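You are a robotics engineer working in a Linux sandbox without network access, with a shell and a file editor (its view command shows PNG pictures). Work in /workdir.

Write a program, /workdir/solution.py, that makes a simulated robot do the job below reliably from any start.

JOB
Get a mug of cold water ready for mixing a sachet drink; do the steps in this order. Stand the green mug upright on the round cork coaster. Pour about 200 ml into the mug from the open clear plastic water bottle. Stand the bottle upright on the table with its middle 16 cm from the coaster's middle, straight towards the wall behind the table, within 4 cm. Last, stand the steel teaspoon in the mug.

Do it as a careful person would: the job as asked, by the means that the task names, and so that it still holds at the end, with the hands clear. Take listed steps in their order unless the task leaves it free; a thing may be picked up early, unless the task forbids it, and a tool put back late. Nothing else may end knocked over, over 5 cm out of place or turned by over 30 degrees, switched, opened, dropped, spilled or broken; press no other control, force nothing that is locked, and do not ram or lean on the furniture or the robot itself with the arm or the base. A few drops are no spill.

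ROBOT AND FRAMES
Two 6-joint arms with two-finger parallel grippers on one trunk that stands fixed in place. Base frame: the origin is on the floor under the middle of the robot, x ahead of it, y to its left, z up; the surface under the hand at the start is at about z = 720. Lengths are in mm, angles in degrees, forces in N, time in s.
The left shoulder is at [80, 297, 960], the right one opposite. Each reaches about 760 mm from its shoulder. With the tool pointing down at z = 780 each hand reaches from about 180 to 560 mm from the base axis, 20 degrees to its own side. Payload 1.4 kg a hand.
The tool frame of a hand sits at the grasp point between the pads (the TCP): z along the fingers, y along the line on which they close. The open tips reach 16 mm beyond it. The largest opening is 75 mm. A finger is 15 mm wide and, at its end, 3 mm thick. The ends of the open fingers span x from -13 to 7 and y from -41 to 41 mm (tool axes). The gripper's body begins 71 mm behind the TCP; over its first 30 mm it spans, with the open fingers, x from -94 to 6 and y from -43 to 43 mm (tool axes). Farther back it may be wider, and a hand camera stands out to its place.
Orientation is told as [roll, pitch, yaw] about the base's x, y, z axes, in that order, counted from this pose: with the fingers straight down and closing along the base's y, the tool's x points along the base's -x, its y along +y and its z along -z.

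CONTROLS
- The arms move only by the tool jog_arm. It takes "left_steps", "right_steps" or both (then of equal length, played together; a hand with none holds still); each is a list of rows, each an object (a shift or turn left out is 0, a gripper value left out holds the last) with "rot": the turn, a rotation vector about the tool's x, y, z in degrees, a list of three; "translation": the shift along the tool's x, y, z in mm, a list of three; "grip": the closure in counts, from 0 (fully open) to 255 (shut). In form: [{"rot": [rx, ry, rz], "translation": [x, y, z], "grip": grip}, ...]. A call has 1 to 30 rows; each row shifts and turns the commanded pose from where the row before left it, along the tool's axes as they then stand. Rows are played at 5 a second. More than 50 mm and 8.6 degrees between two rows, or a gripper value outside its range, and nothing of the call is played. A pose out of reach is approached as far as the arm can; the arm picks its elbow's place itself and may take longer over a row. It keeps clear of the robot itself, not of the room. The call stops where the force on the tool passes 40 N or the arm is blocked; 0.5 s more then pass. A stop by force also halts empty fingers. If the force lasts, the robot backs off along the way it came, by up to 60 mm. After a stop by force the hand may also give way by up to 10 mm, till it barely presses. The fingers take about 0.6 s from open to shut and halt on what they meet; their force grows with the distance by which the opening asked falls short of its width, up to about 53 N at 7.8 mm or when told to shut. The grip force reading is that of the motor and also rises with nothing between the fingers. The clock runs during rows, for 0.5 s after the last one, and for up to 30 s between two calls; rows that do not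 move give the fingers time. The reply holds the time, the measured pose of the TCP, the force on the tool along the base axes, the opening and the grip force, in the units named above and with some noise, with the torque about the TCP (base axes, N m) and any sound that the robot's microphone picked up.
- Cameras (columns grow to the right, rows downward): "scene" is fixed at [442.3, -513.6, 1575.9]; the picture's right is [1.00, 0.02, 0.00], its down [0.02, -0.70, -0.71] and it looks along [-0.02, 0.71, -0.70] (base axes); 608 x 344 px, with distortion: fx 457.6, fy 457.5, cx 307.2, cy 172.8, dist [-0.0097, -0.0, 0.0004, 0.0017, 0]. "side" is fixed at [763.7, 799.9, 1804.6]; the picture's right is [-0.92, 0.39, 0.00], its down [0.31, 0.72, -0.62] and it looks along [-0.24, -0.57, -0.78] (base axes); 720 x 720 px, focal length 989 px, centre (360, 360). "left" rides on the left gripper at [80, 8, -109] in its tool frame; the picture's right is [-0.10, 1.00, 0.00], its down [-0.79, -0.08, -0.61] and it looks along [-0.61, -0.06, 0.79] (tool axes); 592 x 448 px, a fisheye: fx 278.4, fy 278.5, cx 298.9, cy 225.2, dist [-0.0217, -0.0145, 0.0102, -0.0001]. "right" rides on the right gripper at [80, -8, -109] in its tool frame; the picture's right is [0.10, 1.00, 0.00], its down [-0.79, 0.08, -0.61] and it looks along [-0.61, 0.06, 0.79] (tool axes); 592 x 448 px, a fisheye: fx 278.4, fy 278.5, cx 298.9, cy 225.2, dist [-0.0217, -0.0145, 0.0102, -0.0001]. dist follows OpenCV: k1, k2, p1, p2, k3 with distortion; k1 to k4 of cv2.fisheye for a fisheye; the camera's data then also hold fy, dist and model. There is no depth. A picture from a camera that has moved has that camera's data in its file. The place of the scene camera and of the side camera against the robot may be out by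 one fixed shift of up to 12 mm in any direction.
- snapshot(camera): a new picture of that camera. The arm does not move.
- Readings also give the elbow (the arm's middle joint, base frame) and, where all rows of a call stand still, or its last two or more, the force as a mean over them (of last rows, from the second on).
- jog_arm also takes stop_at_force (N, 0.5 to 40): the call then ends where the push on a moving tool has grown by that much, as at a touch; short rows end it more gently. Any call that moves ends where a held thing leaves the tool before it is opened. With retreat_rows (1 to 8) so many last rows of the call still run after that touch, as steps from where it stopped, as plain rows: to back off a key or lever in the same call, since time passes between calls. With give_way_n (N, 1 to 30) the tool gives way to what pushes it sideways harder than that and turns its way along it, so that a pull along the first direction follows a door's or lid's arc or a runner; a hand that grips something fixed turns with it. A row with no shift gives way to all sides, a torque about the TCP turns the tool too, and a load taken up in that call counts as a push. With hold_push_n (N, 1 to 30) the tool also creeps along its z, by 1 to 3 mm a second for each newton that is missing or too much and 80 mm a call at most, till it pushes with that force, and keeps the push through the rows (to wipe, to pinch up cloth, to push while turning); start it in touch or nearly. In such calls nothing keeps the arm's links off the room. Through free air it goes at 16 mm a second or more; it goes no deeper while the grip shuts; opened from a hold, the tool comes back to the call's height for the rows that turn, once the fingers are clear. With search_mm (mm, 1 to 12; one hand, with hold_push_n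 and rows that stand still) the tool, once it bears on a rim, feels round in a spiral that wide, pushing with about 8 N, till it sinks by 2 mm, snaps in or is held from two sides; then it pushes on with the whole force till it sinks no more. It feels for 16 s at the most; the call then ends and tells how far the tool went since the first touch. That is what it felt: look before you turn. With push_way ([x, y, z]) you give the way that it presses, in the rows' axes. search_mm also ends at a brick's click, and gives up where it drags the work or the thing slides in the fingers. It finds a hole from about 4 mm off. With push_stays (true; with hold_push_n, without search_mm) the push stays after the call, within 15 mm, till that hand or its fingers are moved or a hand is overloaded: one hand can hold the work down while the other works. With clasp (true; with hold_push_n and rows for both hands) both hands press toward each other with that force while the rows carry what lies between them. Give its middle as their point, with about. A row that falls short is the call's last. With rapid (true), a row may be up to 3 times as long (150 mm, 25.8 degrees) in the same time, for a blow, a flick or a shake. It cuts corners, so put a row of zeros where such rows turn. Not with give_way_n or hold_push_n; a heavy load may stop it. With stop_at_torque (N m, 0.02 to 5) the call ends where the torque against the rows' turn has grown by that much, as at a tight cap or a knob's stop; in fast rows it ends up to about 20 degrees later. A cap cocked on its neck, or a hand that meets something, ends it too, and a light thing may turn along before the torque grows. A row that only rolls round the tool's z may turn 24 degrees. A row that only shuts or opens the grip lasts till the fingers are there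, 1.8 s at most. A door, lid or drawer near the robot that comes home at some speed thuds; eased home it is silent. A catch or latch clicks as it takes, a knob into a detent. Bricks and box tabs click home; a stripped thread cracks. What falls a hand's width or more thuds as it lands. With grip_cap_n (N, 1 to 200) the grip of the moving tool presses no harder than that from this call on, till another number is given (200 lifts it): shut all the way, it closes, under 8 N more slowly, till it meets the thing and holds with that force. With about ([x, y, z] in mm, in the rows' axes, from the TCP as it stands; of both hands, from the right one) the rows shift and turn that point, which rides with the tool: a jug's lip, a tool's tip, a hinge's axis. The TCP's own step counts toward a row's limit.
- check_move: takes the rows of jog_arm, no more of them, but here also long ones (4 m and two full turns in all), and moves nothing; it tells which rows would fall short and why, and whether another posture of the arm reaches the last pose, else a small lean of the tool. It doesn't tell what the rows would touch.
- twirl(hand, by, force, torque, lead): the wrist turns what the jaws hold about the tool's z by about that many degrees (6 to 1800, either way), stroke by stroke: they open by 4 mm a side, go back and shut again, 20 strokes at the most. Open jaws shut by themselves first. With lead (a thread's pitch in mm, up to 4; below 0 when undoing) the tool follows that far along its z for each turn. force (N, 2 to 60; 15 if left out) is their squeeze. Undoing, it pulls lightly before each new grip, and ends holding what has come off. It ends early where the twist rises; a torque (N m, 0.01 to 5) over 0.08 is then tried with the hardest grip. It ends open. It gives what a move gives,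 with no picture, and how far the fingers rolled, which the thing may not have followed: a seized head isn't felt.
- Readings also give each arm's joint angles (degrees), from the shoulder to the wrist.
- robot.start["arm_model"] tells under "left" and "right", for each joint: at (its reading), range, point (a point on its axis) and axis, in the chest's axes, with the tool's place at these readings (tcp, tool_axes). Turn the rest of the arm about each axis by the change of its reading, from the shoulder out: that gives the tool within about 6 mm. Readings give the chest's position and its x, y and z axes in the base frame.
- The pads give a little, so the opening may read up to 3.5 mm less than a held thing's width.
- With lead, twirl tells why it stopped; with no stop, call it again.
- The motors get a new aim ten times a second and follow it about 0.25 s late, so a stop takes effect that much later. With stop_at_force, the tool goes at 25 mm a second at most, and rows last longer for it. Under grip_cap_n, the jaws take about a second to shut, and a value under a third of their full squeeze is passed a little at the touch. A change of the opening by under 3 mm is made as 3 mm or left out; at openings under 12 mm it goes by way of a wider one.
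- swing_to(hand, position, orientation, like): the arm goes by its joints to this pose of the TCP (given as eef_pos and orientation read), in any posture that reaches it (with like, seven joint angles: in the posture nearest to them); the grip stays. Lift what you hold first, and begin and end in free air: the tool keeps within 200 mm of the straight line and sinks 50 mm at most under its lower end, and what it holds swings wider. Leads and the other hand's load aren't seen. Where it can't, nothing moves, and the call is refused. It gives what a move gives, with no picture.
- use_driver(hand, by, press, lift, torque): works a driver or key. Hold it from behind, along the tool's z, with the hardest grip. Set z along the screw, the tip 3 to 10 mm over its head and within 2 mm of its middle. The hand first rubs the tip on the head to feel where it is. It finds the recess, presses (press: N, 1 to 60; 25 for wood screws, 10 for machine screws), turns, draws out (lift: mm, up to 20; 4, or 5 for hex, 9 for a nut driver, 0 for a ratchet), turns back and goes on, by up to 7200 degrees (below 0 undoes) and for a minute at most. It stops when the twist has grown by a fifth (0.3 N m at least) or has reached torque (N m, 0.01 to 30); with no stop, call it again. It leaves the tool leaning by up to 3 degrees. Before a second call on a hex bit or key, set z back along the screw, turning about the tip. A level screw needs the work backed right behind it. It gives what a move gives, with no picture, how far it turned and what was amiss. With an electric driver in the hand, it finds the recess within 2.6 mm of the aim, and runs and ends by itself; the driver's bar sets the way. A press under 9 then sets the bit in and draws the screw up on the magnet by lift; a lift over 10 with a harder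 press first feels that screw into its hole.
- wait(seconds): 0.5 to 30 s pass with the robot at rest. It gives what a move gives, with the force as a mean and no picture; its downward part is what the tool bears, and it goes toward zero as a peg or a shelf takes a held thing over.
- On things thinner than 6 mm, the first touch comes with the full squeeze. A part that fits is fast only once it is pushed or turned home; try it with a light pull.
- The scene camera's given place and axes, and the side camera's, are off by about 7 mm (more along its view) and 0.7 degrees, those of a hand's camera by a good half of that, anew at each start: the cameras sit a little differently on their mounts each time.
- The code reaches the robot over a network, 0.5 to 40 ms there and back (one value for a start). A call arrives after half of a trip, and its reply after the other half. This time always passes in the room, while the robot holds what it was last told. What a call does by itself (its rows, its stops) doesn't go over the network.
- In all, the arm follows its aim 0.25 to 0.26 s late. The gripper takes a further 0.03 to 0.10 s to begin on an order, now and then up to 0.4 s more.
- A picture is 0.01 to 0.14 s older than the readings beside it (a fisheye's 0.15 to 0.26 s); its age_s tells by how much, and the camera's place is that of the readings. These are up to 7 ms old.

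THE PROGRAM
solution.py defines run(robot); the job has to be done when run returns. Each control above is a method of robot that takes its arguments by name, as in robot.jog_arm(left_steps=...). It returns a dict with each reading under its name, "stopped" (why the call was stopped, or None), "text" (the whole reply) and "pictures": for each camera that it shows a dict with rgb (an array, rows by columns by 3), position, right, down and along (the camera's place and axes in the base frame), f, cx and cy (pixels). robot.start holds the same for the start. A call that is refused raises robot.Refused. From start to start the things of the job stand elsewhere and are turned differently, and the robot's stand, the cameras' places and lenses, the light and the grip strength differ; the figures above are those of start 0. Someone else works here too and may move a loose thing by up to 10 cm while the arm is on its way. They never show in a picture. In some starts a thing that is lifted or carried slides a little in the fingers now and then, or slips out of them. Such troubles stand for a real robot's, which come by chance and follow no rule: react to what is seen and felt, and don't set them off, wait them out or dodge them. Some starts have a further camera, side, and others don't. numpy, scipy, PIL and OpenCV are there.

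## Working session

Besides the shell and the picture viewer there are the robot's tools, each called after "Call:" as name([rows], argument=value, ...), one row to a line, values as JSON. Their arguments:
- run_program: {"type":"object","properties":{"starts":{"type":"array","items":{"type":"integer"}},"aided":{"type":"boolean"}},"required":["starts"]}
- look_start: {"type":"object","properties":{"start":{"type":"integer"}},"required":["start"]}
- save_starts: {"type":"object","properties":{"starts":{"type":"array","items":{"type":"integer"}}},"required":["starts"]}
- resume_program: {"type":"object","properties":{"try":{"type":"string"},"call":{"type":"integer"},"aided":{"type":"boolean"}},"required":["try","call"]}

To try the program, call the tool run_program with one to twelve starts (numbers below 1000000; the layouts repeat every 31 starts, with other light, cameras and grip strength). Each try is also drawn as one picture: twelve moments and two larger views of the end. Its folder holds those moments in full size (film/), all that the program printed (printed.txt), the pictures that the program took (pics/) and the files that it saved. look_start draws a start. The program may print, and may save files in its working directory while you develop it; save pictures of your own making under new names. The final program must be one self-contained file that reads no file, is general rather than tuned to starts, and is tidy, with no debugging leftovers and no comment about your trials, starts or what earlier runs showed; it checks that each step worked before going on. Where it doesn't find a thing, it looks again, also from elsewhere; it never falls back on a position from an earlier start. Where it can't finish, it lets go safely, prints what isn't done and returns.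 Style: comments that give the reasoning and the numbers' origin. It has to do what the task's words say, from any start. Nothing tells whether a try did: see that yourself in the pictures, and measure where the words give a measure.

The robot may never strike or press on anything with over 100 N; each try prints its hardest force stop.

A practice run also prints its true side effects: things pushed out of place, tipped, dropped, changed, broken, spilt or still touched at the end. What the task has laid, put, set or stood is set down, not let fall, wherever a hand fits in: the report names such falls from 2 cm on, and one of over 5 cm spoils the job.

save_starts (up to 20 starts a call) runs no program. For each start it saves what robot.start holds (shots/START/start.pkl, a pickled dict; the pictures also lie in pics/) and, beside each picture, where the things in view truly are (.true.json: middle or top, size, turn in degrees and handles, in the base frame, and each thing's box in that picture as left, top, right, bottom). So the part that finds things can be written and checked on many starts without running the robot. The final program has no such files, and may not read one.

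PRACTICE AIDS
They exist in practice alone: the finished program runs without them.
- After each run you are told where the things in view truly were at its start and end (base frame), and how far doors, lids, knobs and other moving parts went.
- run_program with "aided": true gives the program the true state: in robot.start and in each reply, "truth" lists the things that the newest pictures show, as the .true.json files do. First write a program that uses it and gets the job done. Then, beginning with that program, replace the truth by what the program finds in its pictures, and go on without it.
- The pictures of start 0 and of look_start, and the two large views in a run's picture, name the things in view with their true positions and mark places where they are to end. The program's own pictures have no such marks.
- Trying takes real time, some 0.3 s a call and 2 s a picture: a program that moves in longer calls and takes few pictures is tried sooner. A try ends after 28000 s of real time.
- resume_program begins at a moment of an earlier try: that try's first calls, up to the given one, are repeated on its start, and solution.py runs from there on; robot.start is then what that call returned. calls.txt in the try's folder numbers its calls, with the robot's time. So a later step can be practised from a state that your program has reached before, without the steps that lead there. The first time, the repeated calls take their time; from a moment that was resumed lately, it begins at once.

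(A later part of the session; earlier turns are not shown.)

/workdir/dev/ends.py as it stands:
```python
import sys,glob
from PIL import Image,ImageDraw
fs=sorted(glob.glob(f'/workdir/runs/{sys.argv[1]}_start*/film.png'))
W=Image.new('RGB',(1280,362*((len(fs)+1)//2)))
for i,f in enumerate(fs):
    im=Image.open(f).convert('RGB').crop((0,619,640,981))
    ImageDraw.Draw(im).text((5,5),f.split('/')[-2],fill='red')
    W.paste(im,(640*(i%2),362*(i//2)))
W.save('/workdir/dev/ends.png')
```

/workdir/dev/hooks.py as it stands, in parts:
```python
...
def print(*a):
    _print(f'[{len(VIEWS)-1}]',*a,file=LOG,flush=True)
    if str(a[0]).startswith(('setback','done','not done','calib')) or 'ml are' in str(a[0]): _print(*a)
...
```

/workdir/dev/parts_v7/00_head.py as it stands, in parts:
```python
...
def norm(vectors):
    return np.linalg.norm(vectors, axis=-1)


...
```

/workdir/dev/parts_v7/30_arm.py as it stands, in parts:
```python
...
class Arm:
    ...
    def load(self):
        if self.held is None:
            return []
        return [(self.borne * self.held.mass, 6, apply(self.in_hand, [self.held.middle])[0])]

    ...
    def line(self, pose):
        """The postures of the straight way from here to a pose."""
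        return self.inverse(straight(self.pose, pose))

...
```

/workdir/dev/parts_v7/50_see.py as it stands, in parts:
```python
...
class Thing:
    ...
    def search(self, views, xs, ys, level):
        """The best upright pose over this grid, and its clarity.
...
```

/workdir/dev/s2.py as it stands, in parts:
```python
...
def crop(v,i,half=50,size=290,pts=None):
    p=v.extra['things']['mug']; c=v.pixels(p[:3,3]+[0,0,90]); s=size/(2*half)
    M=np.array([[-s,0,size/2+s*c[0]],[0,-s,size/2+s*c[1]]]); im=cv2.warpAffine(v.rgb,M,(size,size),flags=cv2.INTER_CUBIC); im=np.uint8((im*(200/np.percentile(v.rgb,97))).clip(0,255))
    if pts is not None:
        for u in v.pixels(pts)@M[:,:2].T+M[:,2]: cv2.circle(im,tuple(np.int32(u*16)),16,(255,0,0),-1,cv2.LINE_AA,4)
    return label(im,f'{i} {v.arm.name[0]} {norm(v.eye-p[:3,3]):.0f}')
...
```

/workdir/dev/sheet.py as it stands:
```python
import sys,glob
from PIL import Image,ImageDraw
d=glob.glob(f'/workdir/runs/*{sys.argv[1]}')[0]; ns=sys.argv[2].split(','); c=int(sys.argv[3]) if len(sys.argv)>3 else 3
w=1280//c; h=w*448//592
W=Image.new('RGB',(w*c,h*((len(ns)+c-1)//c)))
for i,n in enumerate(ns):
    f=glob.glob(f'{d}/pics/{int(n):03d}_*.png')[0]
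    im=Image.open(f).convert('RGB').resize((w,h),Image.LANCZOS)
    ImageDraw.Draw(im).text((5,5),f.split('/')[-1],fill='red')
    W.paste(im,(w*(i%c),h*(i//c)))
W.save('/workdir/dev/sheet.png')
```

View /workdir/dev/sheet.png

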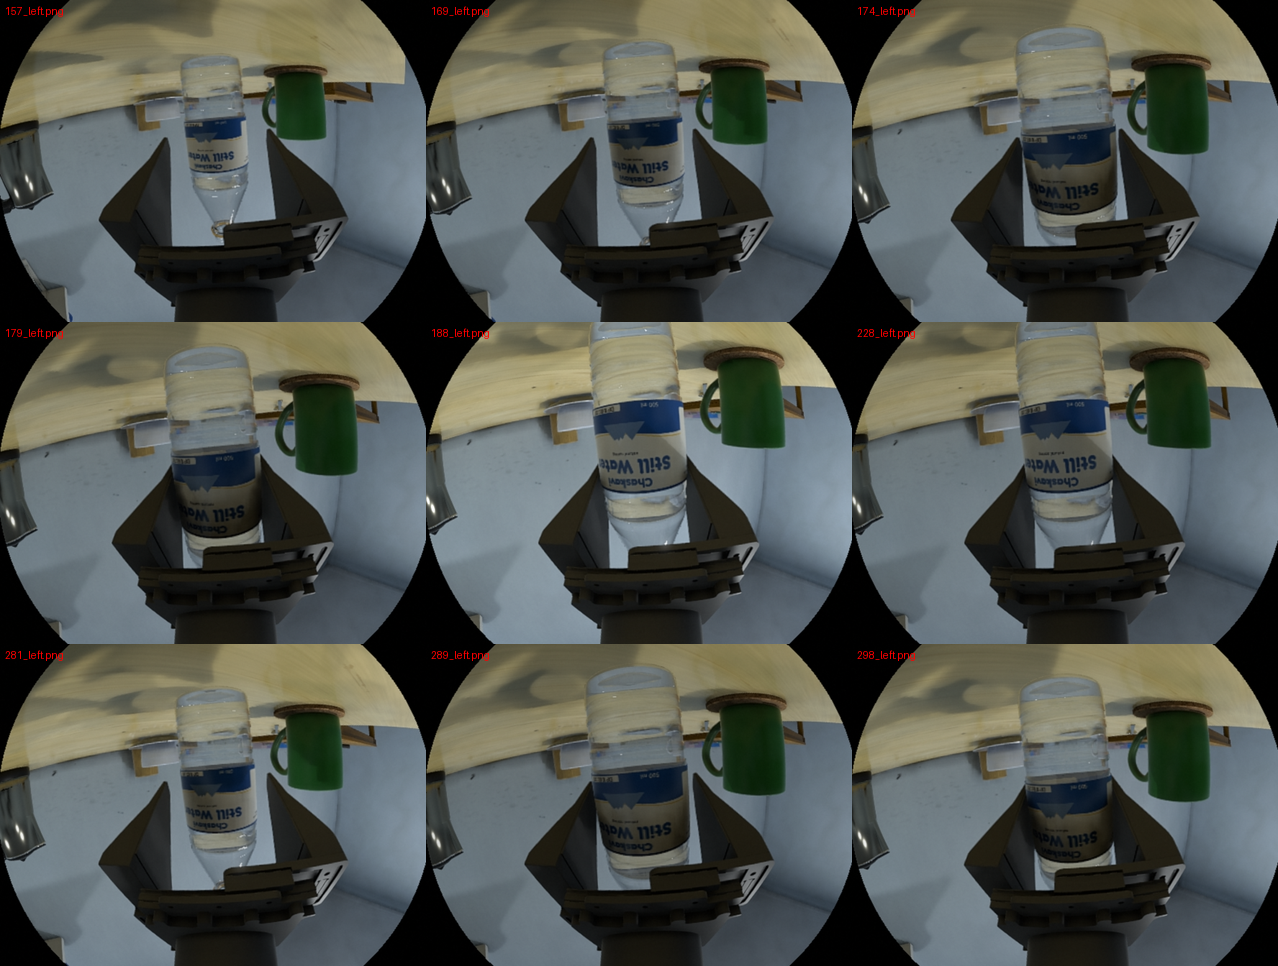

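```bash
cd /workdir && cat dev/parts/55_water*; grep -n "class Label" -A95 dev/parts/50_see*
```

```text
# --------------------------------------------------------------------------- water
# Water may look darker or brighter than the mug's white wall, but it is always bluer: blue
# less red steps up by 4 to 11 % of the wall's brightness at the waterline, and by about 2 %
# at a shadow. (Their ratio would not do: it is mere noise in the mug's dark depth.)

WALL_HEIGHTS = np.arange(0, MUG_HEIGHT, 0.5)


def wall_blueness(view, place):
    """Blue less red on the mug's far inner wall at each height, each as a share of what it is near the rim."""
    around = heading(bearing(place - view.eye) + np.arange(-75, 76, 2.5))
    rays = place + MUG_BORE * around + WALL_HEIGHTS[:, None, None] * UP - view.eye
    eye = view.eye - place - MUG_HEIGHT * UP
    entries = eye - rays * eye[2] / rays[..., 2:]  # where the rays pass the mouth
    colours = np.ma.masked_invalid(view.sample(np.exp(view.logs) + view.blind[..., None], view.eye + rays))
    colours[(entries @ eye > 0) & (norm(entries) > MUG_BORE - 2.5)] = np.ma.masked
    red, _, blue = (colours / np.ma.median(colours[abs(WALL_HEIGHTS - 79) < 9], (0, 1))).T
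    # The median passes over the jet and the bottle's neck.
    return np.where(red.count(0) > 8, np.ma.median((blue - red) / np.maximum(red, 1), 0).filled(np.nan), np.nan)


def water_shown(blueness, dry):
    """The water under the strongest step in blueness that the dry wall did not have; 0 if there is none."""
    ramp = np.sin(np.linspace(0, 2 * np.pi, 37))  # reaches 9 mm each way, for the cameras blur colours
    ramp /= ramp.clip(0).sum()
    bluish = np.correlate(blueness, ramp.clip(0), "valid") > 0.02
    steps = np.nan_to_num(np.correlate(blueness - dry, ramp, "valid")) * bluish
    level = WALL_HEIGHTS[len(ramp) // 2 + steps.argmax()]
    print("   step", level, steps.max().round(3))  #DBG
    least = np.interp(level, [30, 70], [0.03, 0.045])  # deeper water is bluer
    return np.pi * MUG_BORE ** 2 * (level - MUG_FLOOR) / 1000 if steps.max() > least else 0.0
198:class Label:
199-    """The print on the held bottle, which shows how that has slid since the fingers closed on it.
200-
201-    A slide is (x, z, tip, spin): the bottle shifts and tips between the pads, and spins about its own axis.
202-    """
203-
204-    def __init__(self, view, in_hand):
205-        facing = bearing((inv(in_hand) @ view.arm.mount)[:3, 3])
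206-        around, z = grid(facing + np.arange(-50, 51, 2.5), np.arange(64, 115, 1.2))
207-        self.points = (view.width / 2 + 1) * heading(around) + np.outer(z, UP)  # squeezed; the pads give 1 mm each
208-        self.pivot = shift(*apply(in_hand, self.points).mean(0))  # tipping about it hardly moves the print
209-        self.taken, self.slide = in_hand, np.zeros(4)
210-        self.first = self.prints(view, self.slide[None])[0]
211-
212-    @property
213-    def loose(self):
214-        """Whether the bottle has slid about as far as it is carried above the table, or towards the pads' ends."""
215-        return norm(self.slide[:2]) > 18
216-
217-    def in_hand(self, x, z, tip, spin=0.0):
218-        return self.pivot @ shift(x, 0, z) @ turn("y", tip) @ inv(self.pivot) @ self.taken @ turn("z", spin)
219-
220-    def prints(self, view, slides):
221-        """What the view shows on the label after each slide, less light and shade, as a unit vector."""
222-        points = apply(view.tool @ self.in_hand(*slides.T), self.points)
223-        return unit(np.nan_to_num(view.sample(view.detail, points)) + 1e-9)
224-
225-    def follow(self, view):
226-        """Finds the slide after which the print looks as it did at first; tells whether there is one."""
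227-        # The label's edges tell the shift along the bottle whatever its spin, so that is sought first.
228-        slide = self.slide
229-        for ranges in [(np.arange(-15, 47, 1.5), np.arange(-12, 17, 4), np.arange(-32, 33, 8), [0]),
230-                       ([0, -0.7, 0.7], [0, -3, 3], [0, -6, 6], np.arange(-30, 31, 2.5))]:
231-            slides = slide + np.column_stack(grid(*ranges))
232-            likeness = np.concatenate([self.prints(view, part) @ self.first for part in np.array_split(slides, 20)])
233-            slide = slides[likeness.argmax()]
234-        simplex = slide + np.vstack([np.zeros(4), np.diag([0.6, 2, 4, 2])])
235-        fit = optimize.minimize(lambda slide: -self.prints(view, slide[None])[0] @ self.first, slide,
236-                                method="Nelder-Mead", options={"initial_simplex": simplex, "xatol": 0.1})
237-        print("  hold", fit.x, round(-fit.fun, 2), view.width)  #DBG
238-        if -fit.fun > 0.55:  # the right fit gives a likeness of 0.8 or more
239-            self.slide = fit.x
240-        return self.slide is fit.x
241-
242-
243-# ----------------------------------------------------------------------- the table
244-
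245-WORK_AREA = np.column_stack(grid(np.arange(330, 700, 10), np.arange(-350, 350, 10), [TABLE_Z]))[None]
246-
247-
248-def learn_wood(arm, views):
249-    """Takes the table's tints as this arm's camera sees them."""
250-    arm.wood = np.nanmedian([view.sample(view.tints + view.blind[..., None], WORK_AREA)
251-                             for view in views if view.arm is arm], (0, 1, 2))
252-
253-
254-def wood_share(views, points):
255-    """The share of the views that show wood at each of the points (rows by columns by 3).
256-
257-    In log(B/G), grey things are 0.4 over the wood and a yellow cap 0.8 under it. Steel
258-    mirrors the wood's tints, but is darker than the arms' shadows are.
259-    """
260-    votes = []
261-    for view in views:
262-        light, blueness = view.logs[..., 1] + view.blind, view.tints[..., 1] - view.arm.wood[1]
263-        wood = (light > np.nanmedian(view.sample(light, WORK_AREA)) - 0.5) & (blueness > -0.4) & (blueness < 0.18)
264-        votes.append(view.sample(wood + view.blind, points))
265-    return np.nansum(votes, 0) / np.isfinite(votes).sum(0).clip(1)
266-
267-
268-def find_clutter(views, known):
269-    """Upright cylinders (x, y, radius, top) round all that stands within reach, but for the known ones."""
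270-    step = 5
271-    xs, ys = np.arange(180, 890, step), np.arange(-600, 600, step)
272-    points = np.column_stack(grid(xs, ys, [TABLE_Z])).reshape(len(xs), len(ys), 3)
273-    patches, _ = ndimage.label(wood_share(views, points) < 0.33)
274-    floor = np.isin(patches, patches[0])  # the first row lies before the table's edge
275-    depth = step * ndimage.distance_transform_edt((patches > 0) & ~floor)
276-    found = []
277-    while depth.max() > 9:  # the widest circle that fits into what is left of the patches
278-        place, radius = points.reshape(-1, 3)[depth.argmax()], depth.max()
279-        depth[norm(points - place) < radius + 15] = 0
280-        if (norm(known[:, :2] - place[:2]) > known[:, 2] + 5).all():
281-            # It ends where wood shows behind it, or else is taken as half again as tall as it is wide.
282-            heights = np.linspace(0, 3 * radius, 16)
283-            free = wood_share(views, place + heights[None, :, None] * UP)[0] > 0.5
284-            found.append((*place[:2], radius + 8, TABLE_Z + heights[free].min(initial=3 * radius)))
285-    return np.reshape(found, (-1, 4))
286-
```

```bash
cd /workdir && python dev/sheet.py 031_start69 303,444,455,478,489,504,540,555,569; sed -n '442,484p' runs/031_start69/calls.txt | awk '{printf "%s:%s:%s ", $1,$2,substr($4,1,4)}'
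```

```text
442:638.3:jog_ 443:643.6:jog_ 444:644.6:wait 445:644.6:snap 446:645.8:jog_ 447:647.0:jog_ 448:647.7:jog_ 449:648.4:jog_ 450:649.1:jog_ 451:649.8:jog_ 452:650.5:jog_ 453:652.1:jog_ 454:652.8:jog_ 455:653.5:jog_ 456:654.2:jog_ 457:654.9:jog_ 458:655.6:jog_ 459:656.6:wait 460:656.6:snap 461:658.3:jog_ 462:659.8:jog_ 463:661.3:jog_ 464:662.4:jog_ 465:663.5:jog_ 466:664.7:jog_ 467:665.4:jog_ 468:671.5:jog_ 469:672.2:jog_ 470:673.1:jog_ 471:673.8:jog_ 472:674.5:jog_ 473:675.2:jog_ 474:676.0:jog_ 475:676.7:jog_ 476:678.2:jog_ 477:679.3:jog_ 478:680.2:jog_ 479:681.9:jog_ 480:683.0:jog_ 481:686.7:jog_ 482:689.8:jog_ 483:690.8:wait 484:690.8:snap 
```

View /workdir/dev/sheet.png

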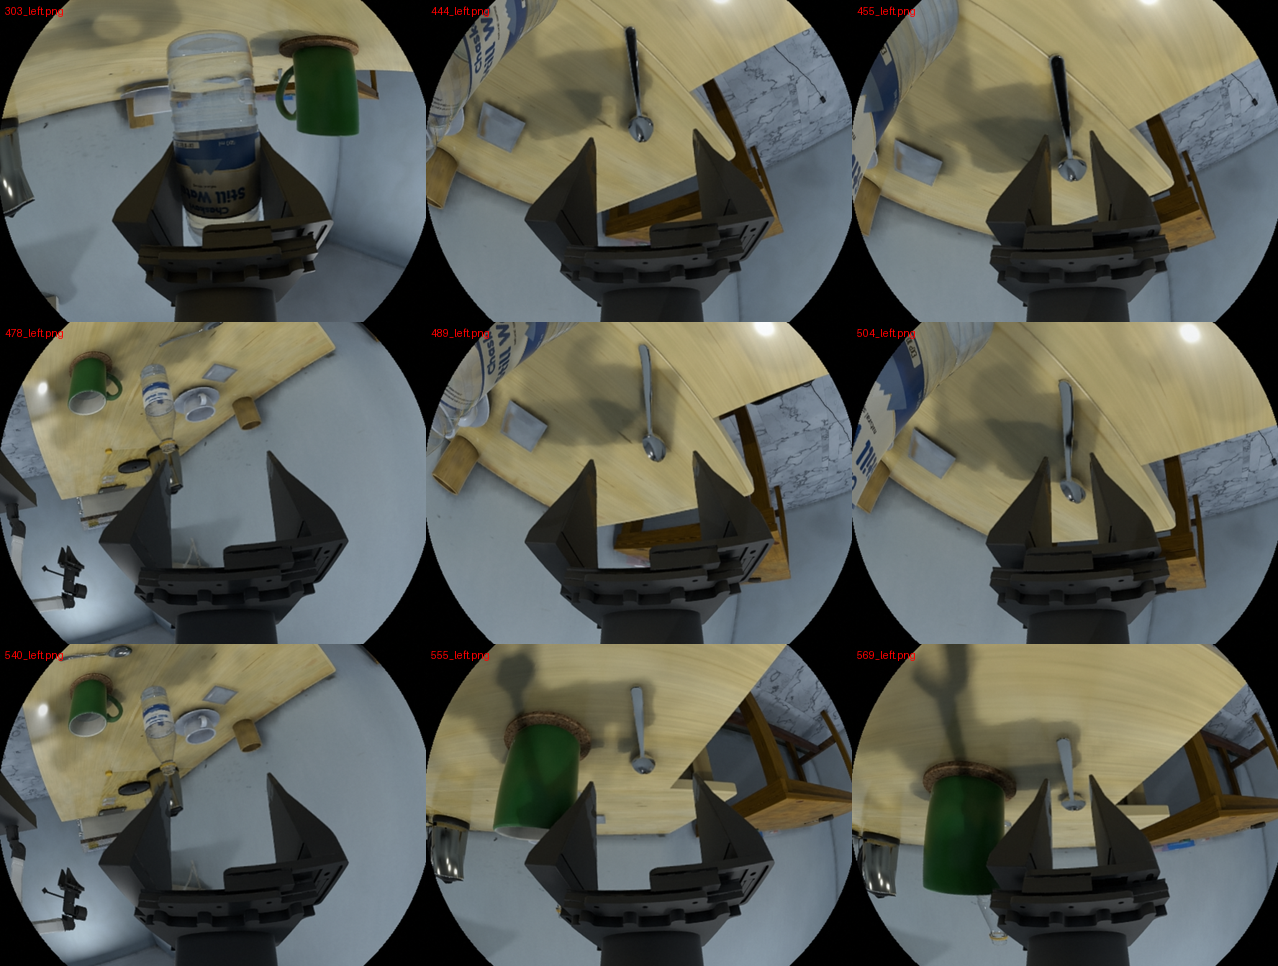

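```bash
cd /workdir && grep -n "BOTTLE_\|MUG_" dev/parts/00_head* dev/parts/50_see* | head -30; sed -n '/^def make_bottle/,/^def make_spoon/p' dev/parts/50_see*; python -c "
from PIL import Image
W=Image.new('RGB',(1280,900))
for i,n in enumerate(['281','303','397','405']):
    W.paste(Image.open(f'runs/031_start69/pics/{n}_left.png').crop((220,0,380,360)).resize((320,720),Image.LANCZOS),(320*i,0))
W.crop((0,0,1280,720)).save('dev/z.png')"; ls dev/*.py | tr '\n' ' '
```

```text
dev/parts/00_head.py:19:BOTTLE_OFFSET = 160.0  # asked for: from the coaster towards the wall, which is straight ahead
dev/parts/50_see.py:121:MUG_HEIGHT, MUG_BORE, MUG_FLOOR = 95.0, 35.0, 5.0  # the bore is a radius
dev/parts/50_see.py:123:BOTTLE_HEIGHT, BOTTLE_WIDTH = 213.0, 64.0
dev/parts/50_see.py:179:    rim, heights = mug.place + MUG_HEIGHT * UP, np.r_[-27:-3:3, 6:36:3]
def make_bottle():
    # The label (65 to 113 mm) has a navy line along both edges; the neck has a yellow ring.
    # The foot shows grey against the table, and so does the label from above. From below,
    # the grey wall is behind the bottle, and only the outline tells its sides.
    heights = np.r_[20:60:10, 140:186:7.5]
    sides, outward = flanks(np.interp(heights, [135, 190], [32, 12]), heights)
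    return Thing("bottle", 0.4, [(0, 32, 145), (0, 24, 175), (0, 16, 213)],
                 [(0, 0, z, 32) for z in (32, 55, 80, 105, 128)] + [(0, 0, 155, 24), (0, 0, 178, 16), (0, 0, 199, 16)],
                 [hoop(31, 0, count=10), hoop(13, 213, count=6)],
                 facing=[stripe("yellow", hoop(15, 201, 80, 6), UP), stripe("ink", hoop(32, 112.5, 55, 4), UP),
                         border("ink", hoop(32, 66.5, 55, 8), -UP), border("blue", hoop(32, 66.5, 55, 4), -UP),
                         edge("grey", *flanks(31, np.r_[5:30:6, 68:112:5])),
                         edge("grey", hoop(28, 1, 85, 8), unit(hoop(1, -0.7, 85, 8)))],
                 below=[border("yellow", hoop(15, 201, 80, 12), UP), stripe("ink", hoop(32, 112.5, 65, 12), 0.7 * UP),
                        border("ink", hoop(32, 66.5, 65, 4), -UP), border("blue", hoop(32, 66.5, 65, 8), -UP),
                        stripe("outline", sides, outward), edge("grey", *flanks(31, [5, 9])),
                        edge("grey", hoop(28, 1, 80, 12), unit(hoop(1, -0.7, 80, 12)))])


def make_spoon():
dev/a1.py dev/a10.py dev/a2.py dev/a3.py dev/a4.py dev/a5.py dev/a6.py dev/a7.py dev/a8.py dev/a9.py dev/b1.py dev/b2.py dev/b3.py dev/b4.py dev/b5.py dev/ba.py dev/ba2.py dev/ba3.py dev/ba4.py dev/build.py dev/cb.py dev/cb2.py dev/cb3.py dev/common.py dev/crop.py dev/d1.py dev/d2.py dev/dbg7.py dev/dbg8.py dev/design.py dev/design2.py dev/e1.py dev/e2.py dev/e3.py dev/e4.py dev/e5.py dev/ed.py dev/ends.py dev/ex1.py dev/f1.py dev/f2.py dev/f3.py dev/fitm.py dev/g1.py dev/g2.py dev/h1.py dev/h2.py dev/h3.py dev/hb.py dev/hb2.py dev/hb3.py dev/hb4.py dev/hb5.py dev/hb6.py dev/hb7.py dev/hb8.py dev/hb9.py dev/hooks.py dev/hv.py dev/kin.py dev/lab.py dev/last.py dev/m5.py dev/mk_calib.py dev/mkc.py dev/mkh.py dev/mkm.py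 dev/mks.py dev/mock.py dev/n1.py dev/p1.py dev/p2.py dev/q1.py dev/q2.py dev/q3.py dev/q4.py dev/q5.py dev/r1.py dev/rp.py dev/s1.py dev/s2.py dev/s3.py dev/sheet.py dev/sm.py dev/t1.py dev/top1.py dev/top2.py dev/top3.py dev/top4.py dev/v1.py dev/v10.py dev/v11.py dev/v12.py dev/v13.py dev/v14.py dev/v15.py dev/v16.py dev/v17.py dev/v18.py dev/v19.py dev/v2.py dev/v20.py dev/v21.py dev/v3.py dev/v4.py dev/v5.py dev/v6.py dev/v7.py dev/v8.py dev/v9.py dev/w1.py dev/w2.py dev/w3.py dev/w4.py dev/w5.py dev/w6.py dev/w7.py dev/w8.py dev/w9.py dev/x1.py dev/x2.py dev/x3.py dev/x4.py dev/x5.py 
```

View /workdir/dev/z.png

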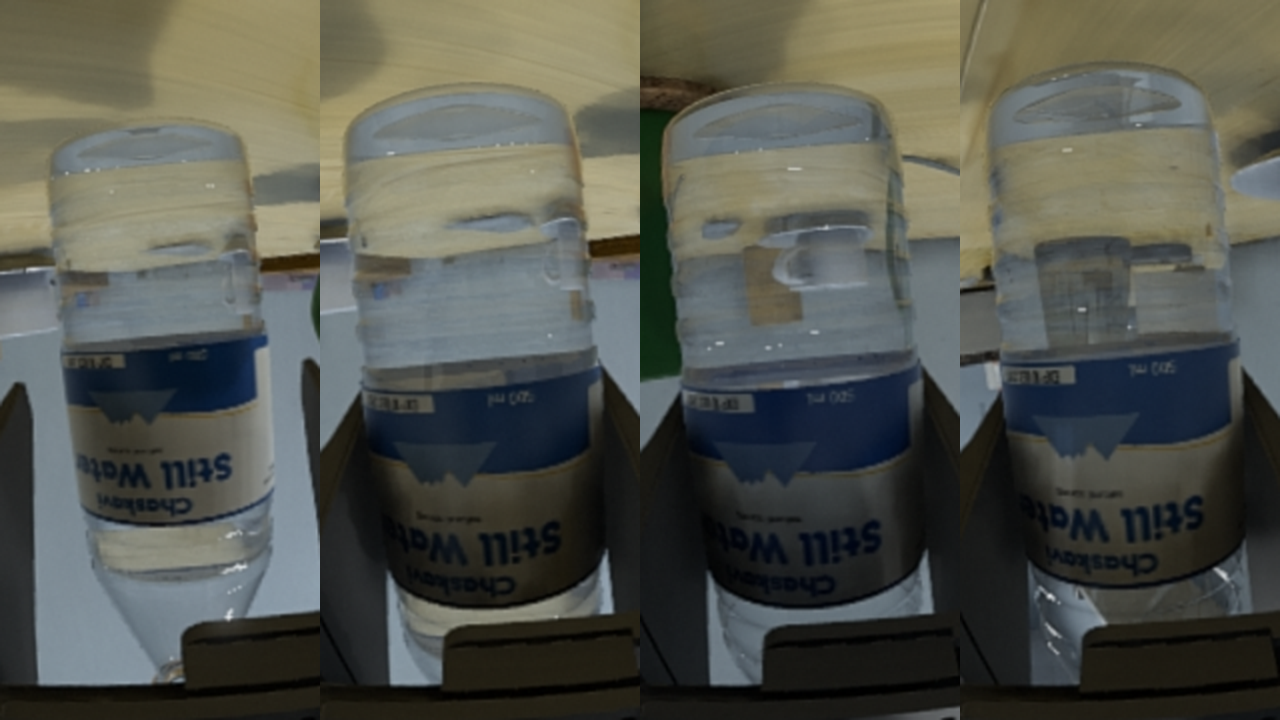

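```bash
cd /workdir && cat runs/031_start69/pics/281_left.json; echo; cat > dev/lv.py <<'E'
import glob,json,re,sys
import numpy as np,cv2
from PIL import Image,ImageDraw
ds=sorted(glob.glob('/workdir/runs/029_start*')+glob.glob('/workdir/runs/030_start*')+glob.glob('/workdir/runs/031_start*'))
cols=[]
for d in ds:
    low=[]
    for f in sorted(glob.glob(d+'/pics/*.json')):
        if not re.search('left|right',f): continue
        j=json.load(open(f)); p=j['position']; a=j['along']
        if p[2]<830 and abs(a[2])<0.45:
            im=np.array(Image.open(f[:-4]+'png').convert('RGB')).astype(int)[60:300,240:360]
            if ((im[...,2]-im[...,0])>25).mean()>0.04: low.append(f[:-4]+'png')
    print(d[-7:],[x.split('/')[-1][:5] for x in low])
E
python dev/lv.py
```

```text
{"position": [307.9, 17.4, 767.0], "right": [-0.5957, 0.7961, 0.1069], "down": [-0.1481, -0.2396, 0.9595], "along": [0.7894, 0.5558, 0.2607], "f": 278.4, "cx": 298.9, "cy": 225.2, "fy": 278.5, "dist": [-0.0217, -0.0145, 0.0102, -0.0001], "model": "fisheye", "age_s": 0.224}
start61 ['169_l', '177_l', '190_l', '203_l', '301_l', '309_l']
start62 []
start63 []
start64 []
start65 ['155_r', '170_r', '174_r', '177_r', '208_r']
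start66 ['198_r', '208_r', '213_r', '220_r', '308_r', '313_r']
start67 ['185_r', '196_r', '201_r', '206_r', '214_r', '304_r', '310_r']
start68 ['157_r', '166_r', '175_r', '183_r', '189_r', '193_r', '197_r', '205_r', '299_r', '305_r']
start69 ['157_l', '169_l', '174_l', '179_l', '188_l', '228_l', '268_l', '281_l', '289_l', '298_l', '303_l', '313_l', '397_l', '405_l']
start70 ['160_r', '175_r', '183_r', '193_r', '201_r', '212_r', '305_r', '309_r']
start71 ['317_l']
start72 ['204_r', '328_r', '333_r']
```

```bash
cd /workdir && cat > dev/lv2.py <<'E'
import glob,json,sys
import numpy as np,cv2
from PIL import Image,ImageDraw
# level, upright pinhole view towards the bottle: heights on its front are then linear in the rows
def level(f):
    j=json.load(open(f[:-3]+'json')); im=np.array(Image.open(f).convert('RGB'))
    R=np.array([j['right'],j['down'],j['along']]); a=np.array(j['along']); a[2]=0; a/=np.linalg.norm(a)
    r=np.cross(a,[0,0,1.]); u,v=np.meshgrid(np.linspace(-.36,.36,213),np.linspace(1.15,-.6,520))
    d=(a+u[...,None]*r+v[...,None]*np.array([0,0,1.]))@R.T
    th=np.arctan2(np.hypot(d[...,0],d[...,1]),d[...,2]); k=j['dist']
    td=th*(1+k[0]*th**2+k[1]*th**4+k[2]*th**6+k[3]*th**8)/np.hypot(d[...,0],d[...,1])
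    return cv2.remap(im,(j['cx']+j['f']*td*d[...,0]).astype('f'),(j['cy']+j['fy']*td*d[...,1]).astype('f'),cv2.INTER_CUBIC)
items=[('61',177),('61',301),('66',198),('66',308),('67',196),('67',304),('68',175),('68',299),('70',175),('70',305),('69',281),('69',397)]
W=Image.new('RGB',(1278,1040))
for i,(s,n) in enumerate(items):
    f=glob.glob(f'/workdir/runs/*_start{s}/pics/{n}_*.png')[0]
    im=Image.fromarray(((level(f)/255.)**0.75*255).astype('uint8')); D=ImageDraw.Draw(im); D.text((30,3),f'{s} {n}',fill='red')
    for y in range(0,520,20): D.line((0,y,6,y),fill='red'); D.text((8,y-5),str(y),fill='red')
    W.paste(im,(213*(i%6),520*(i//6)))
W.save('/workdir/dev/z.png')
E
python dev/lv2.py
```

```text
(no output)
```

View /workdir/dev/z.png

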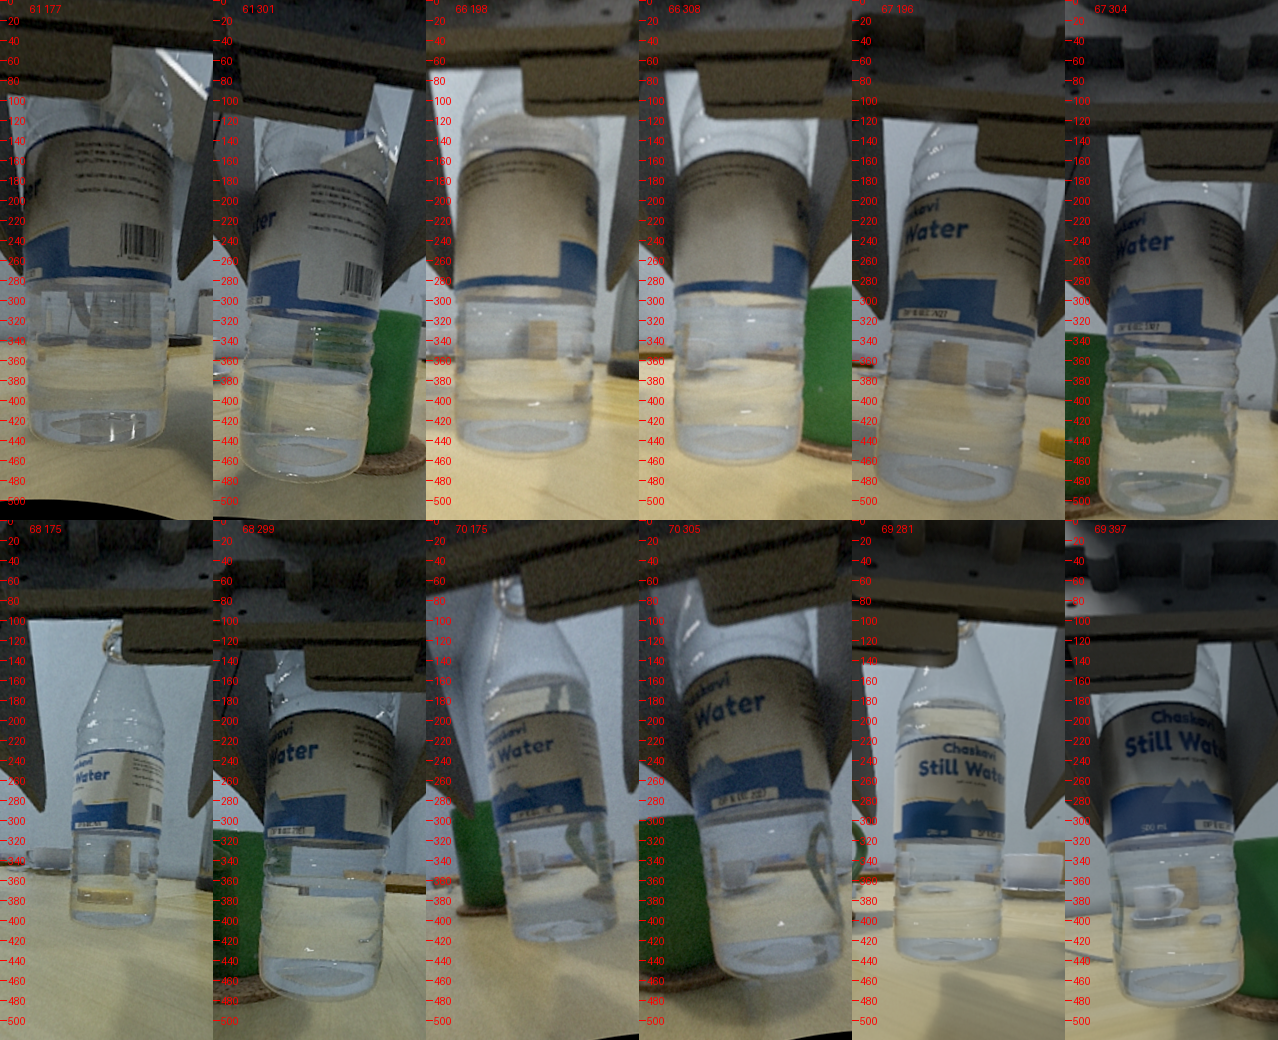

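Call:
run_program(starts=[73,74,75,76], aided=false)

```text
start 73: the program ran to its end; ended at 704 s after 500 calls; force stops 0; side effects: none; picture: runs/032_start73/film.png
truly, at the start (base frame, mm): mug middle [575.0, -32.0, 767.0], turned -42.0 degrees; coaster top [432.0, 29.0, 726.0], turned -90.0 degrees; water bottle middle [412.0, -121.0, 826.0], turned 127.0 degrees; pale worktable top top [628.0, -340.0, 720.0], turned -90.0 degrees; teaspoon middle [439.0, 156.0, 727.0], turned -28.0 degrees; coaster middle [432.0, 29.0, 723.0], turned -90.0 degrees; lid middle [550.0, -250.0, 726.0], turned -90.0 degrees
truly, at the end (base frame, mm): mug middle [444.0, 15.0, 773.0], turned -37.0 degrees; coaster top [432.0, 29.0, 726.0], turned -90.0 degrees; water bottle middle [589.0, 24.0, 826.0], turned 143.0 degrees; pale worktable top top [628.0, -340.0, 720.0], turned -90.0 degrees; teaspoon middle [423.0, 9.0, 795.0], turned 67.0 degrees
truly, parts that move: kettle switch turns from 0 (shut) to 14 (open) degrees: 0 at the start, 0 to 0 on the way, 0 at the end; kettle lid turns from 0 (shut) to 78 (open) degrees: -0 at the start, -0 to -0 on the way, -0 at the end
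calibrated on 3033 matches, 0.31 px left over
208 ml are in the mug
setback: the spoon is not where it was
done: the mug is 3 mm off the coaster's middle, the bottle 8 mm off its place

start 74: the program ran to its end; ended at 610 s after 404 calls; force stops 0; side effects: none; picture: runs/032_start74/film.png
truly, at the start (base frame, mm): mug middle [710.0, -186.0, 767.0], turned 11.0 degrees; coaster top [470.0, -86.0, 726.0], turned -90.0 degrees; water bottle middle [456.0, -352.0, 826.0], turned 164.0 degrees; pale worktable top top [677.0, -290.0, 720.0], turned -90.0 degrees; teaspoon middle [584.0, 83.0, 727.0], turned 155.0 degrees; coaster middle [470.0, -86.0, 723.0], turned -90.0 degrees; lid middle [600.0, -200.0, 726.0], turned -90.0 degrees
truly, at the end (base frame, mm): mug middle [485.0, -74.0, 773.0], turned 21.0 degrees; coaster top [470.0, -86.0, 726.0], turned -90.0 degrees; water bottle middle [628.0, -87.0, 826.0], turned -99.0 degrees; pale worktable top top [677.0, -290.0, 720.0], turned -90.0 degrees; teaspoon middle [483.0, -90.0, 795.0], turned 134.0 degrees
truly, parts that move: kettle switch turns from 0 (shut) to 14 (open) degrees: 0 at the start, 0 to 0 on the way, 0 at the end; kettle lid turns from 0 (shut) to 78 (open) degrees: -0 at the start, -0 to -0 on the way, -0 at the end
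calibrated on 2790 matches, 0.34 px left over
198 ml are in the mug
done: the mug is 4 mm off the coaster's middle, the bottle 1 mm off its place

start 75: the program ran to its end; ended at 625 s after 434 calls; force stops 0; side effects: none; picture: runs/032_start75/film.png
truly, at the start (base frame, mm): mug middle [690.0, -7.0, 767.0], turned 168.0 degrees; coaster top [543.0, 59.0, 726.0], turned -90.0 degrees; water bottle middle [580.0, -94.0, 826.0], turned -2.0 degrees; pale worktable top top [627.0, -290.0, 720.0], turned -90.0 degrees; teaspoon middle [617.0, 299.0, 727.0], turned 104.0 degrees; coaster middle [543.0, 59.0, 723.0], turned -90.0 degrees; lid middle [550.0, -200.0, 726.0], turned -90.0 degrees
truly, at the end (base frame, mm): mug middle [515.0, 65.0, 773.0], turned 169.0 degrees; coaster top [543.0, 59.0, 726.0], turned -90.0 degrees; water bottle middle [689.0, 53.0, 826.0], turned 6.0 degrees; pale worktable top top [627.0, -290.0, 720.0], turned -90.0 degrees; teaspoon middle [549.0, 52.0, 795.0], turned 146.0 degrees
truly, parts that move: kettle switch turns from 0 (shut) to 14 (open) degrees: 0 at the start, 0 to 0 on the way, 0 at the end; kettle lid turns from 0 (shut) to 78 (open) degrees: -0 at the start, -0 to -0 on the way, -0 at the end
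calibrated on 2689 matches, 0.30 px left over
192 ml are in the mug
done: the mug is 7 mm off the coaster's middle, the bottle 16 mm off its place

start 76: the program ran to its end; ended at 611 s after 422 calls; force stops 0; side effects: none; picture: runs/032_start76/film.png
truly, at the start (base frame, mm): mug middle [621.0, -18.0, 767.0], turned 111.0 degrees; coaster top [352.0, 50.0, 726.0], turned -90.0 degrees; water bottle middle [388.0, -136.0, 826.0], turned -10.0 degrees; pale worktable top top [627.0, -290.0, 720.0], turned -90.0 degrees; teaspoon middle [555.0, 265.0, 727.0], turned -124.0 degrees; coaster middle [352.0, 50.0, 723.0], turned -90.0 degrees; lid middle [550.0, -200.0, 726.0], turned -90.0 degrees
truly, at the end (base frame, mm): mug middle [352.0, 69.0, 773.0], turned 107.0 degrees; coaster top [353.0, 50.0, 726.0], turned -90.0 degrees; water bottle middle [516.0, 54.0, 826.0], turned -22.0 degrees; pale worktable top top [627.0, -290.0, 720.0], turned -90.0 degrees; teaspoon middle [363.0, 35.0, 795.0], turned 111.0 degrees
truly, parts that move: kettle switch turns from 0 (shut) to 14 (open) degrees: 0 at the start, 0 to 0 on the way, 0 at the end; kettle lid turns from 0 (shut) to 78 (open) degrees: -0 at the start, -0 to -0 on the way, -0 at the end
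calibrated on 3728 matches, 0.33 px left over
208 ml are in the mug
setback: the spoon has been moved
done: the mug is 6 mm off the coaster's middle, the bottle 5 mm off its place
```

```bash
cd /workdir && md5sum solution.py && python dev/ends.py 032
```

```text
a447c54be883d70acfe02140dc9e1c5a  solution.py
```

View /workdir/dev/ends.png

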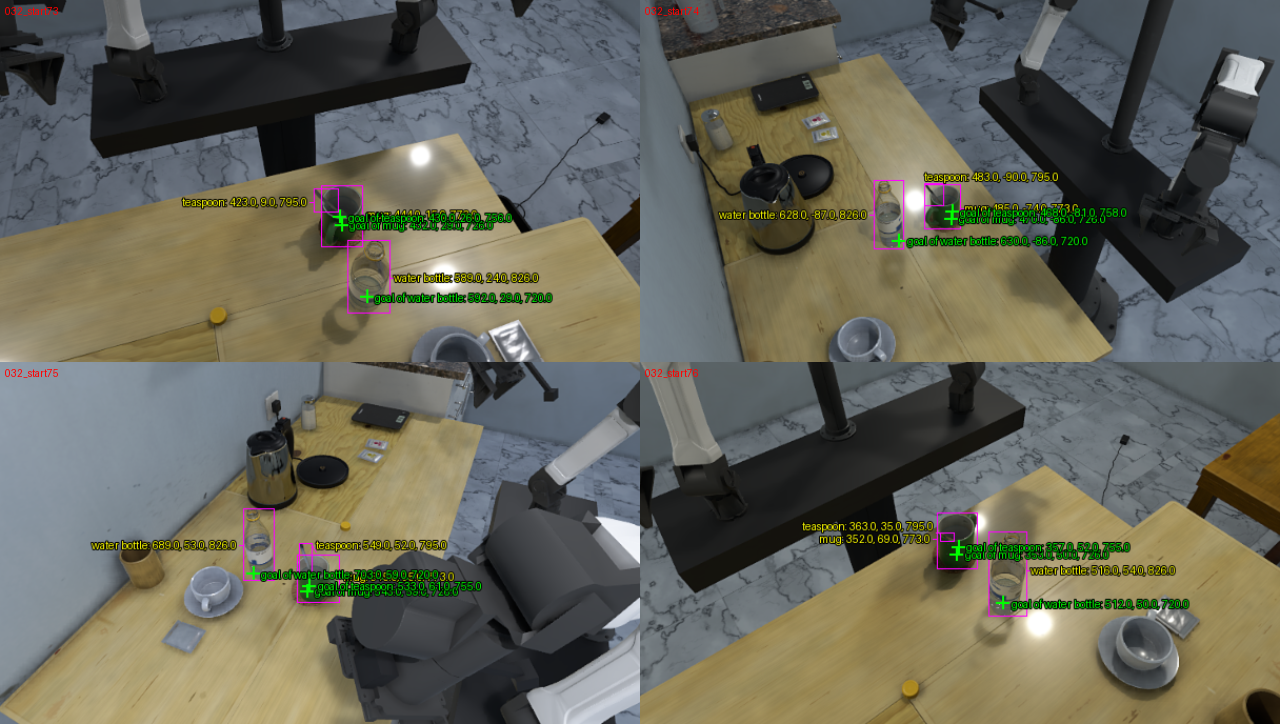

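Call:
run_program(starts=[77,78,79,80], aided=false)

```text
start 77: the program ran to its end; ended at 657 s after 455 calls; force stops 0; side effects: none; picture: runs/033_start77/film.png
truly, at the start (base frame, mm): mug middle [600.0, 179.0, 767.0], turned 167.0 degrees; coaster top [444.0, 215.0, 726.0], turned -90.0 degrees; water bottle middle [457.0, 68.0, 826.0], turned 96.0 degrees; pale worktable top top [628.0, -290.0, 720.0], turned -90.0 degrees; teaspoon middle [423.0, 315.0, 727.0], turned 17.0 degrees; lid middle [550.0, -200.0, 726.0], turned -90.0 degrees; coaster middle [444.0, 215.0, 723.0], turned -90.0 degrees; kettle base middle [730.0, -430.0, 732.0], turned -90.0 degrees; drink sachet middle [604.0, -599.0, 725.0], turned 82.0 degrees; tear strip middle [645.0, -605.0, 725.0], turned 82.0 degrees; kettle lid middle [830.0, -248.0, 926.0], turned to -0.0 degrees (shut 0.0, open 78.0); kettle switch middle [830.0, -354.0, 937.0], turned to 0.0 degrees (shut 0.0, open 14.0); electric kettle middle [830.0, -283.0, 829.0], turned -90.0 degrees
truly, at the end (base frame, mm): mug middle [425.0, 214.0, 773.0], turned 170.0 degrees; coaster top [444.0, 215.0, 726.0], turned -90.0 degrees; water bottle middle [589.0, 201.0, 826.0], turned 95.0 degrees; pale worktable top top [628.0, -290.0, 720.0], turned -90.0 degrees; teaspoon middle [435.0, 193.0, 796.0], turned 75.0 degrees; coaster middle [444.0, 215.0, 723.0], turned -90.0 degrees
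truly, parts that move: kettle lid turns from 0 (shut) to 78 (open) degrees: -0 at the start, -0 to -0 on the way, -0 at the end; kettle switch turns from 0 (shut) to 14 (open) degrees: 0 at the start, 0 to 0 on the way, 0 at the end
calibrated on 2199 matches, 0.34 px left over
198 ml are in the mug
done: the mug is 4 mm off the coaster's middle, the bottle 24 mm off its place

start 78: the program ran to its end; ended at 710 s after 491 calls; force stops 0; side effects: none; picture: runs/033_start78/film.png
truly, at the start (base frame, mm): mug middle [655.0, 29.0, 767.0], turned 138.0 degrees; coaster top [523.0, 69.0, 726.0], turned -90.0 degrees; water bottle middle [492.0, -39.0, 826.0], turned -158.0 degrees; pale worktable top top [627.0, -240.0, 720.0], turned -90.0 degrees; teaspoon middle [521.0, 343.0, 727.0], turned -178.0 degrees; coaster middle [523.0, 69.0, 723.0], turned -90.0 degrees; lid middle [550.0, -150.0, 726.0], turned -90.0 degrees
truly, at the end (base frame, mm): mug middle [517.0, 85.0, 773.0], turned 89.0 degrees; coaster top [524.0, 69.0, 726.0], turned -90.0 degrees; water bottle middle [679.0, 67.0, 826.0], turned -155.0 degrees; pale worktable top top [627.0, -240.0, 720.0], turned -90.0 degrees; teaspoon middle [537.0, 65.0, 797.0], turned 139.0 degrees
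truly, parts that move: kettle lid turns from 0 (shut) to 78 (open) degrees: -0 at the start, -0 to -0 on the way, -0 at the end; kettle switch turns from 0 (shut) to 14 (open) degrees: 0 at the start, 0 to 0 on the way, 0 at the end
calibrated on 3081 matches, 0.29 px left over
setback: 'place mug' has not worked out
200 ml are in the mug
setback: the spoon has been moved
done: the mug is 5 mm off the coaster's middle, the bottle 5 mm off its place

start 79: the program ran to its end; ended at 586 s after 393 calls; force stops 0; side effects: none; picture: runs/033_start79/film.png
truly, at the start (base frame, mm): mug middle [660.0, -221.0, 767.0], turned -91.0 degrees; coaster top [445.0, -86.0, 726.0], turned -90.0 degrees; water bottle middle [434.0, -341.0, 826.0], turned -49.0 degrees; pale worktable top top [627.0, -340.0, 720.0], turned -90.0 degrees; teaspoon middle [510.0, 171.0, 727.0], turned 31.0 degrees; coaster middle [445.0, -86.0, 723.0], turned -90.0 degrees; lid middle [550.0, -250.0, 726.0], turned -90.0 degrees
truly, at the end (base frame, mm): mug middle [449.0, -102.0, 773.0], turned -77.0 degrees; coaster top [445.0, -86.0, 726.0], turned -90.0 degrees; water bottle middle [601.0, -84.0, 826.0], turned -30.0 degrees; pale worktable top top [627.0, -340.0, 720.0], turned -90.0 degrees; teaspoon middle [470.0, -74.0, 800.0], turned -157.0 degrees
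truly, parts that move: kettle switch turns from 0 (shut) to 14 (open) degrees: 0 at the start, 0 to 0 on the way, 0 at the end; kettle lid turns from 0 (shut) to 78 (open) degrees: -0 at the start, -0 to -0 on the way, -0 at the end
calibrated on 2732 matches, 0.30 px left over
208 ml are in the mug
done: the mug is 3 mm off the coaster's middle, the bottle 4 mm off its place

start 80: the program ran to its end; ended at 636 s after 425 calls; force stops 0; side effects: none; picture: runs/033_start80/film.png
truly, at the start (base frame, mm): mug middle [716.0, -12.0, 767.0], turned -49.0 degrees; coaster top [449.0, 71.0, 726.0], turned -90.0 degrees; water bottle middle [461.0, -55.0, 826.0], turned -148.0 degrees; pale worktable top top [577.0, -240.0, 720.0], turned -90.0 degrees; teaspoon middle [512.0, 201.0, 727.0], turned 9.0 degrees; coaster middle [449.0, 71.0, 723.0], turned -90.0 degrees; lid middle [500.0, -150.0, 726.0], turned -90.0 degrees
truly, at the end (base frame, mm): mug middle [457.0, 58.0, 773.0], turned -24.0 degrees; coaster top [449.0, 71.0, 726.0], turned -90.0 degrees; water bottle middle [608.0, 68.0, 826.0], turned -131.0 degrees; pale worktable top top [577.0, -240.0, 720.0], turned -90.0 degrees; teaspoon middle [434.0, 44.0, 797.0], turned 73.0 degrees
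truly, parts that move: kettle lid turns from 0 (shut) to 78 (open) degrees: -0 at the start, -0 to -0 on the way, -0 at the end; kettle switch turns from 0 (shut) to 14 (open) degrees: 0 at the start, 0 to 0 on the way, 0 at the end
calibrated on 2059 matches, 0.39 px left over
200 ml are in the mug
done: the mug is 9 mm off the coaster's middle, the bottle 4 mm off its place
```

```bash
cd /workdir && python dev/ends.py 033
```

```text
(no output)
```

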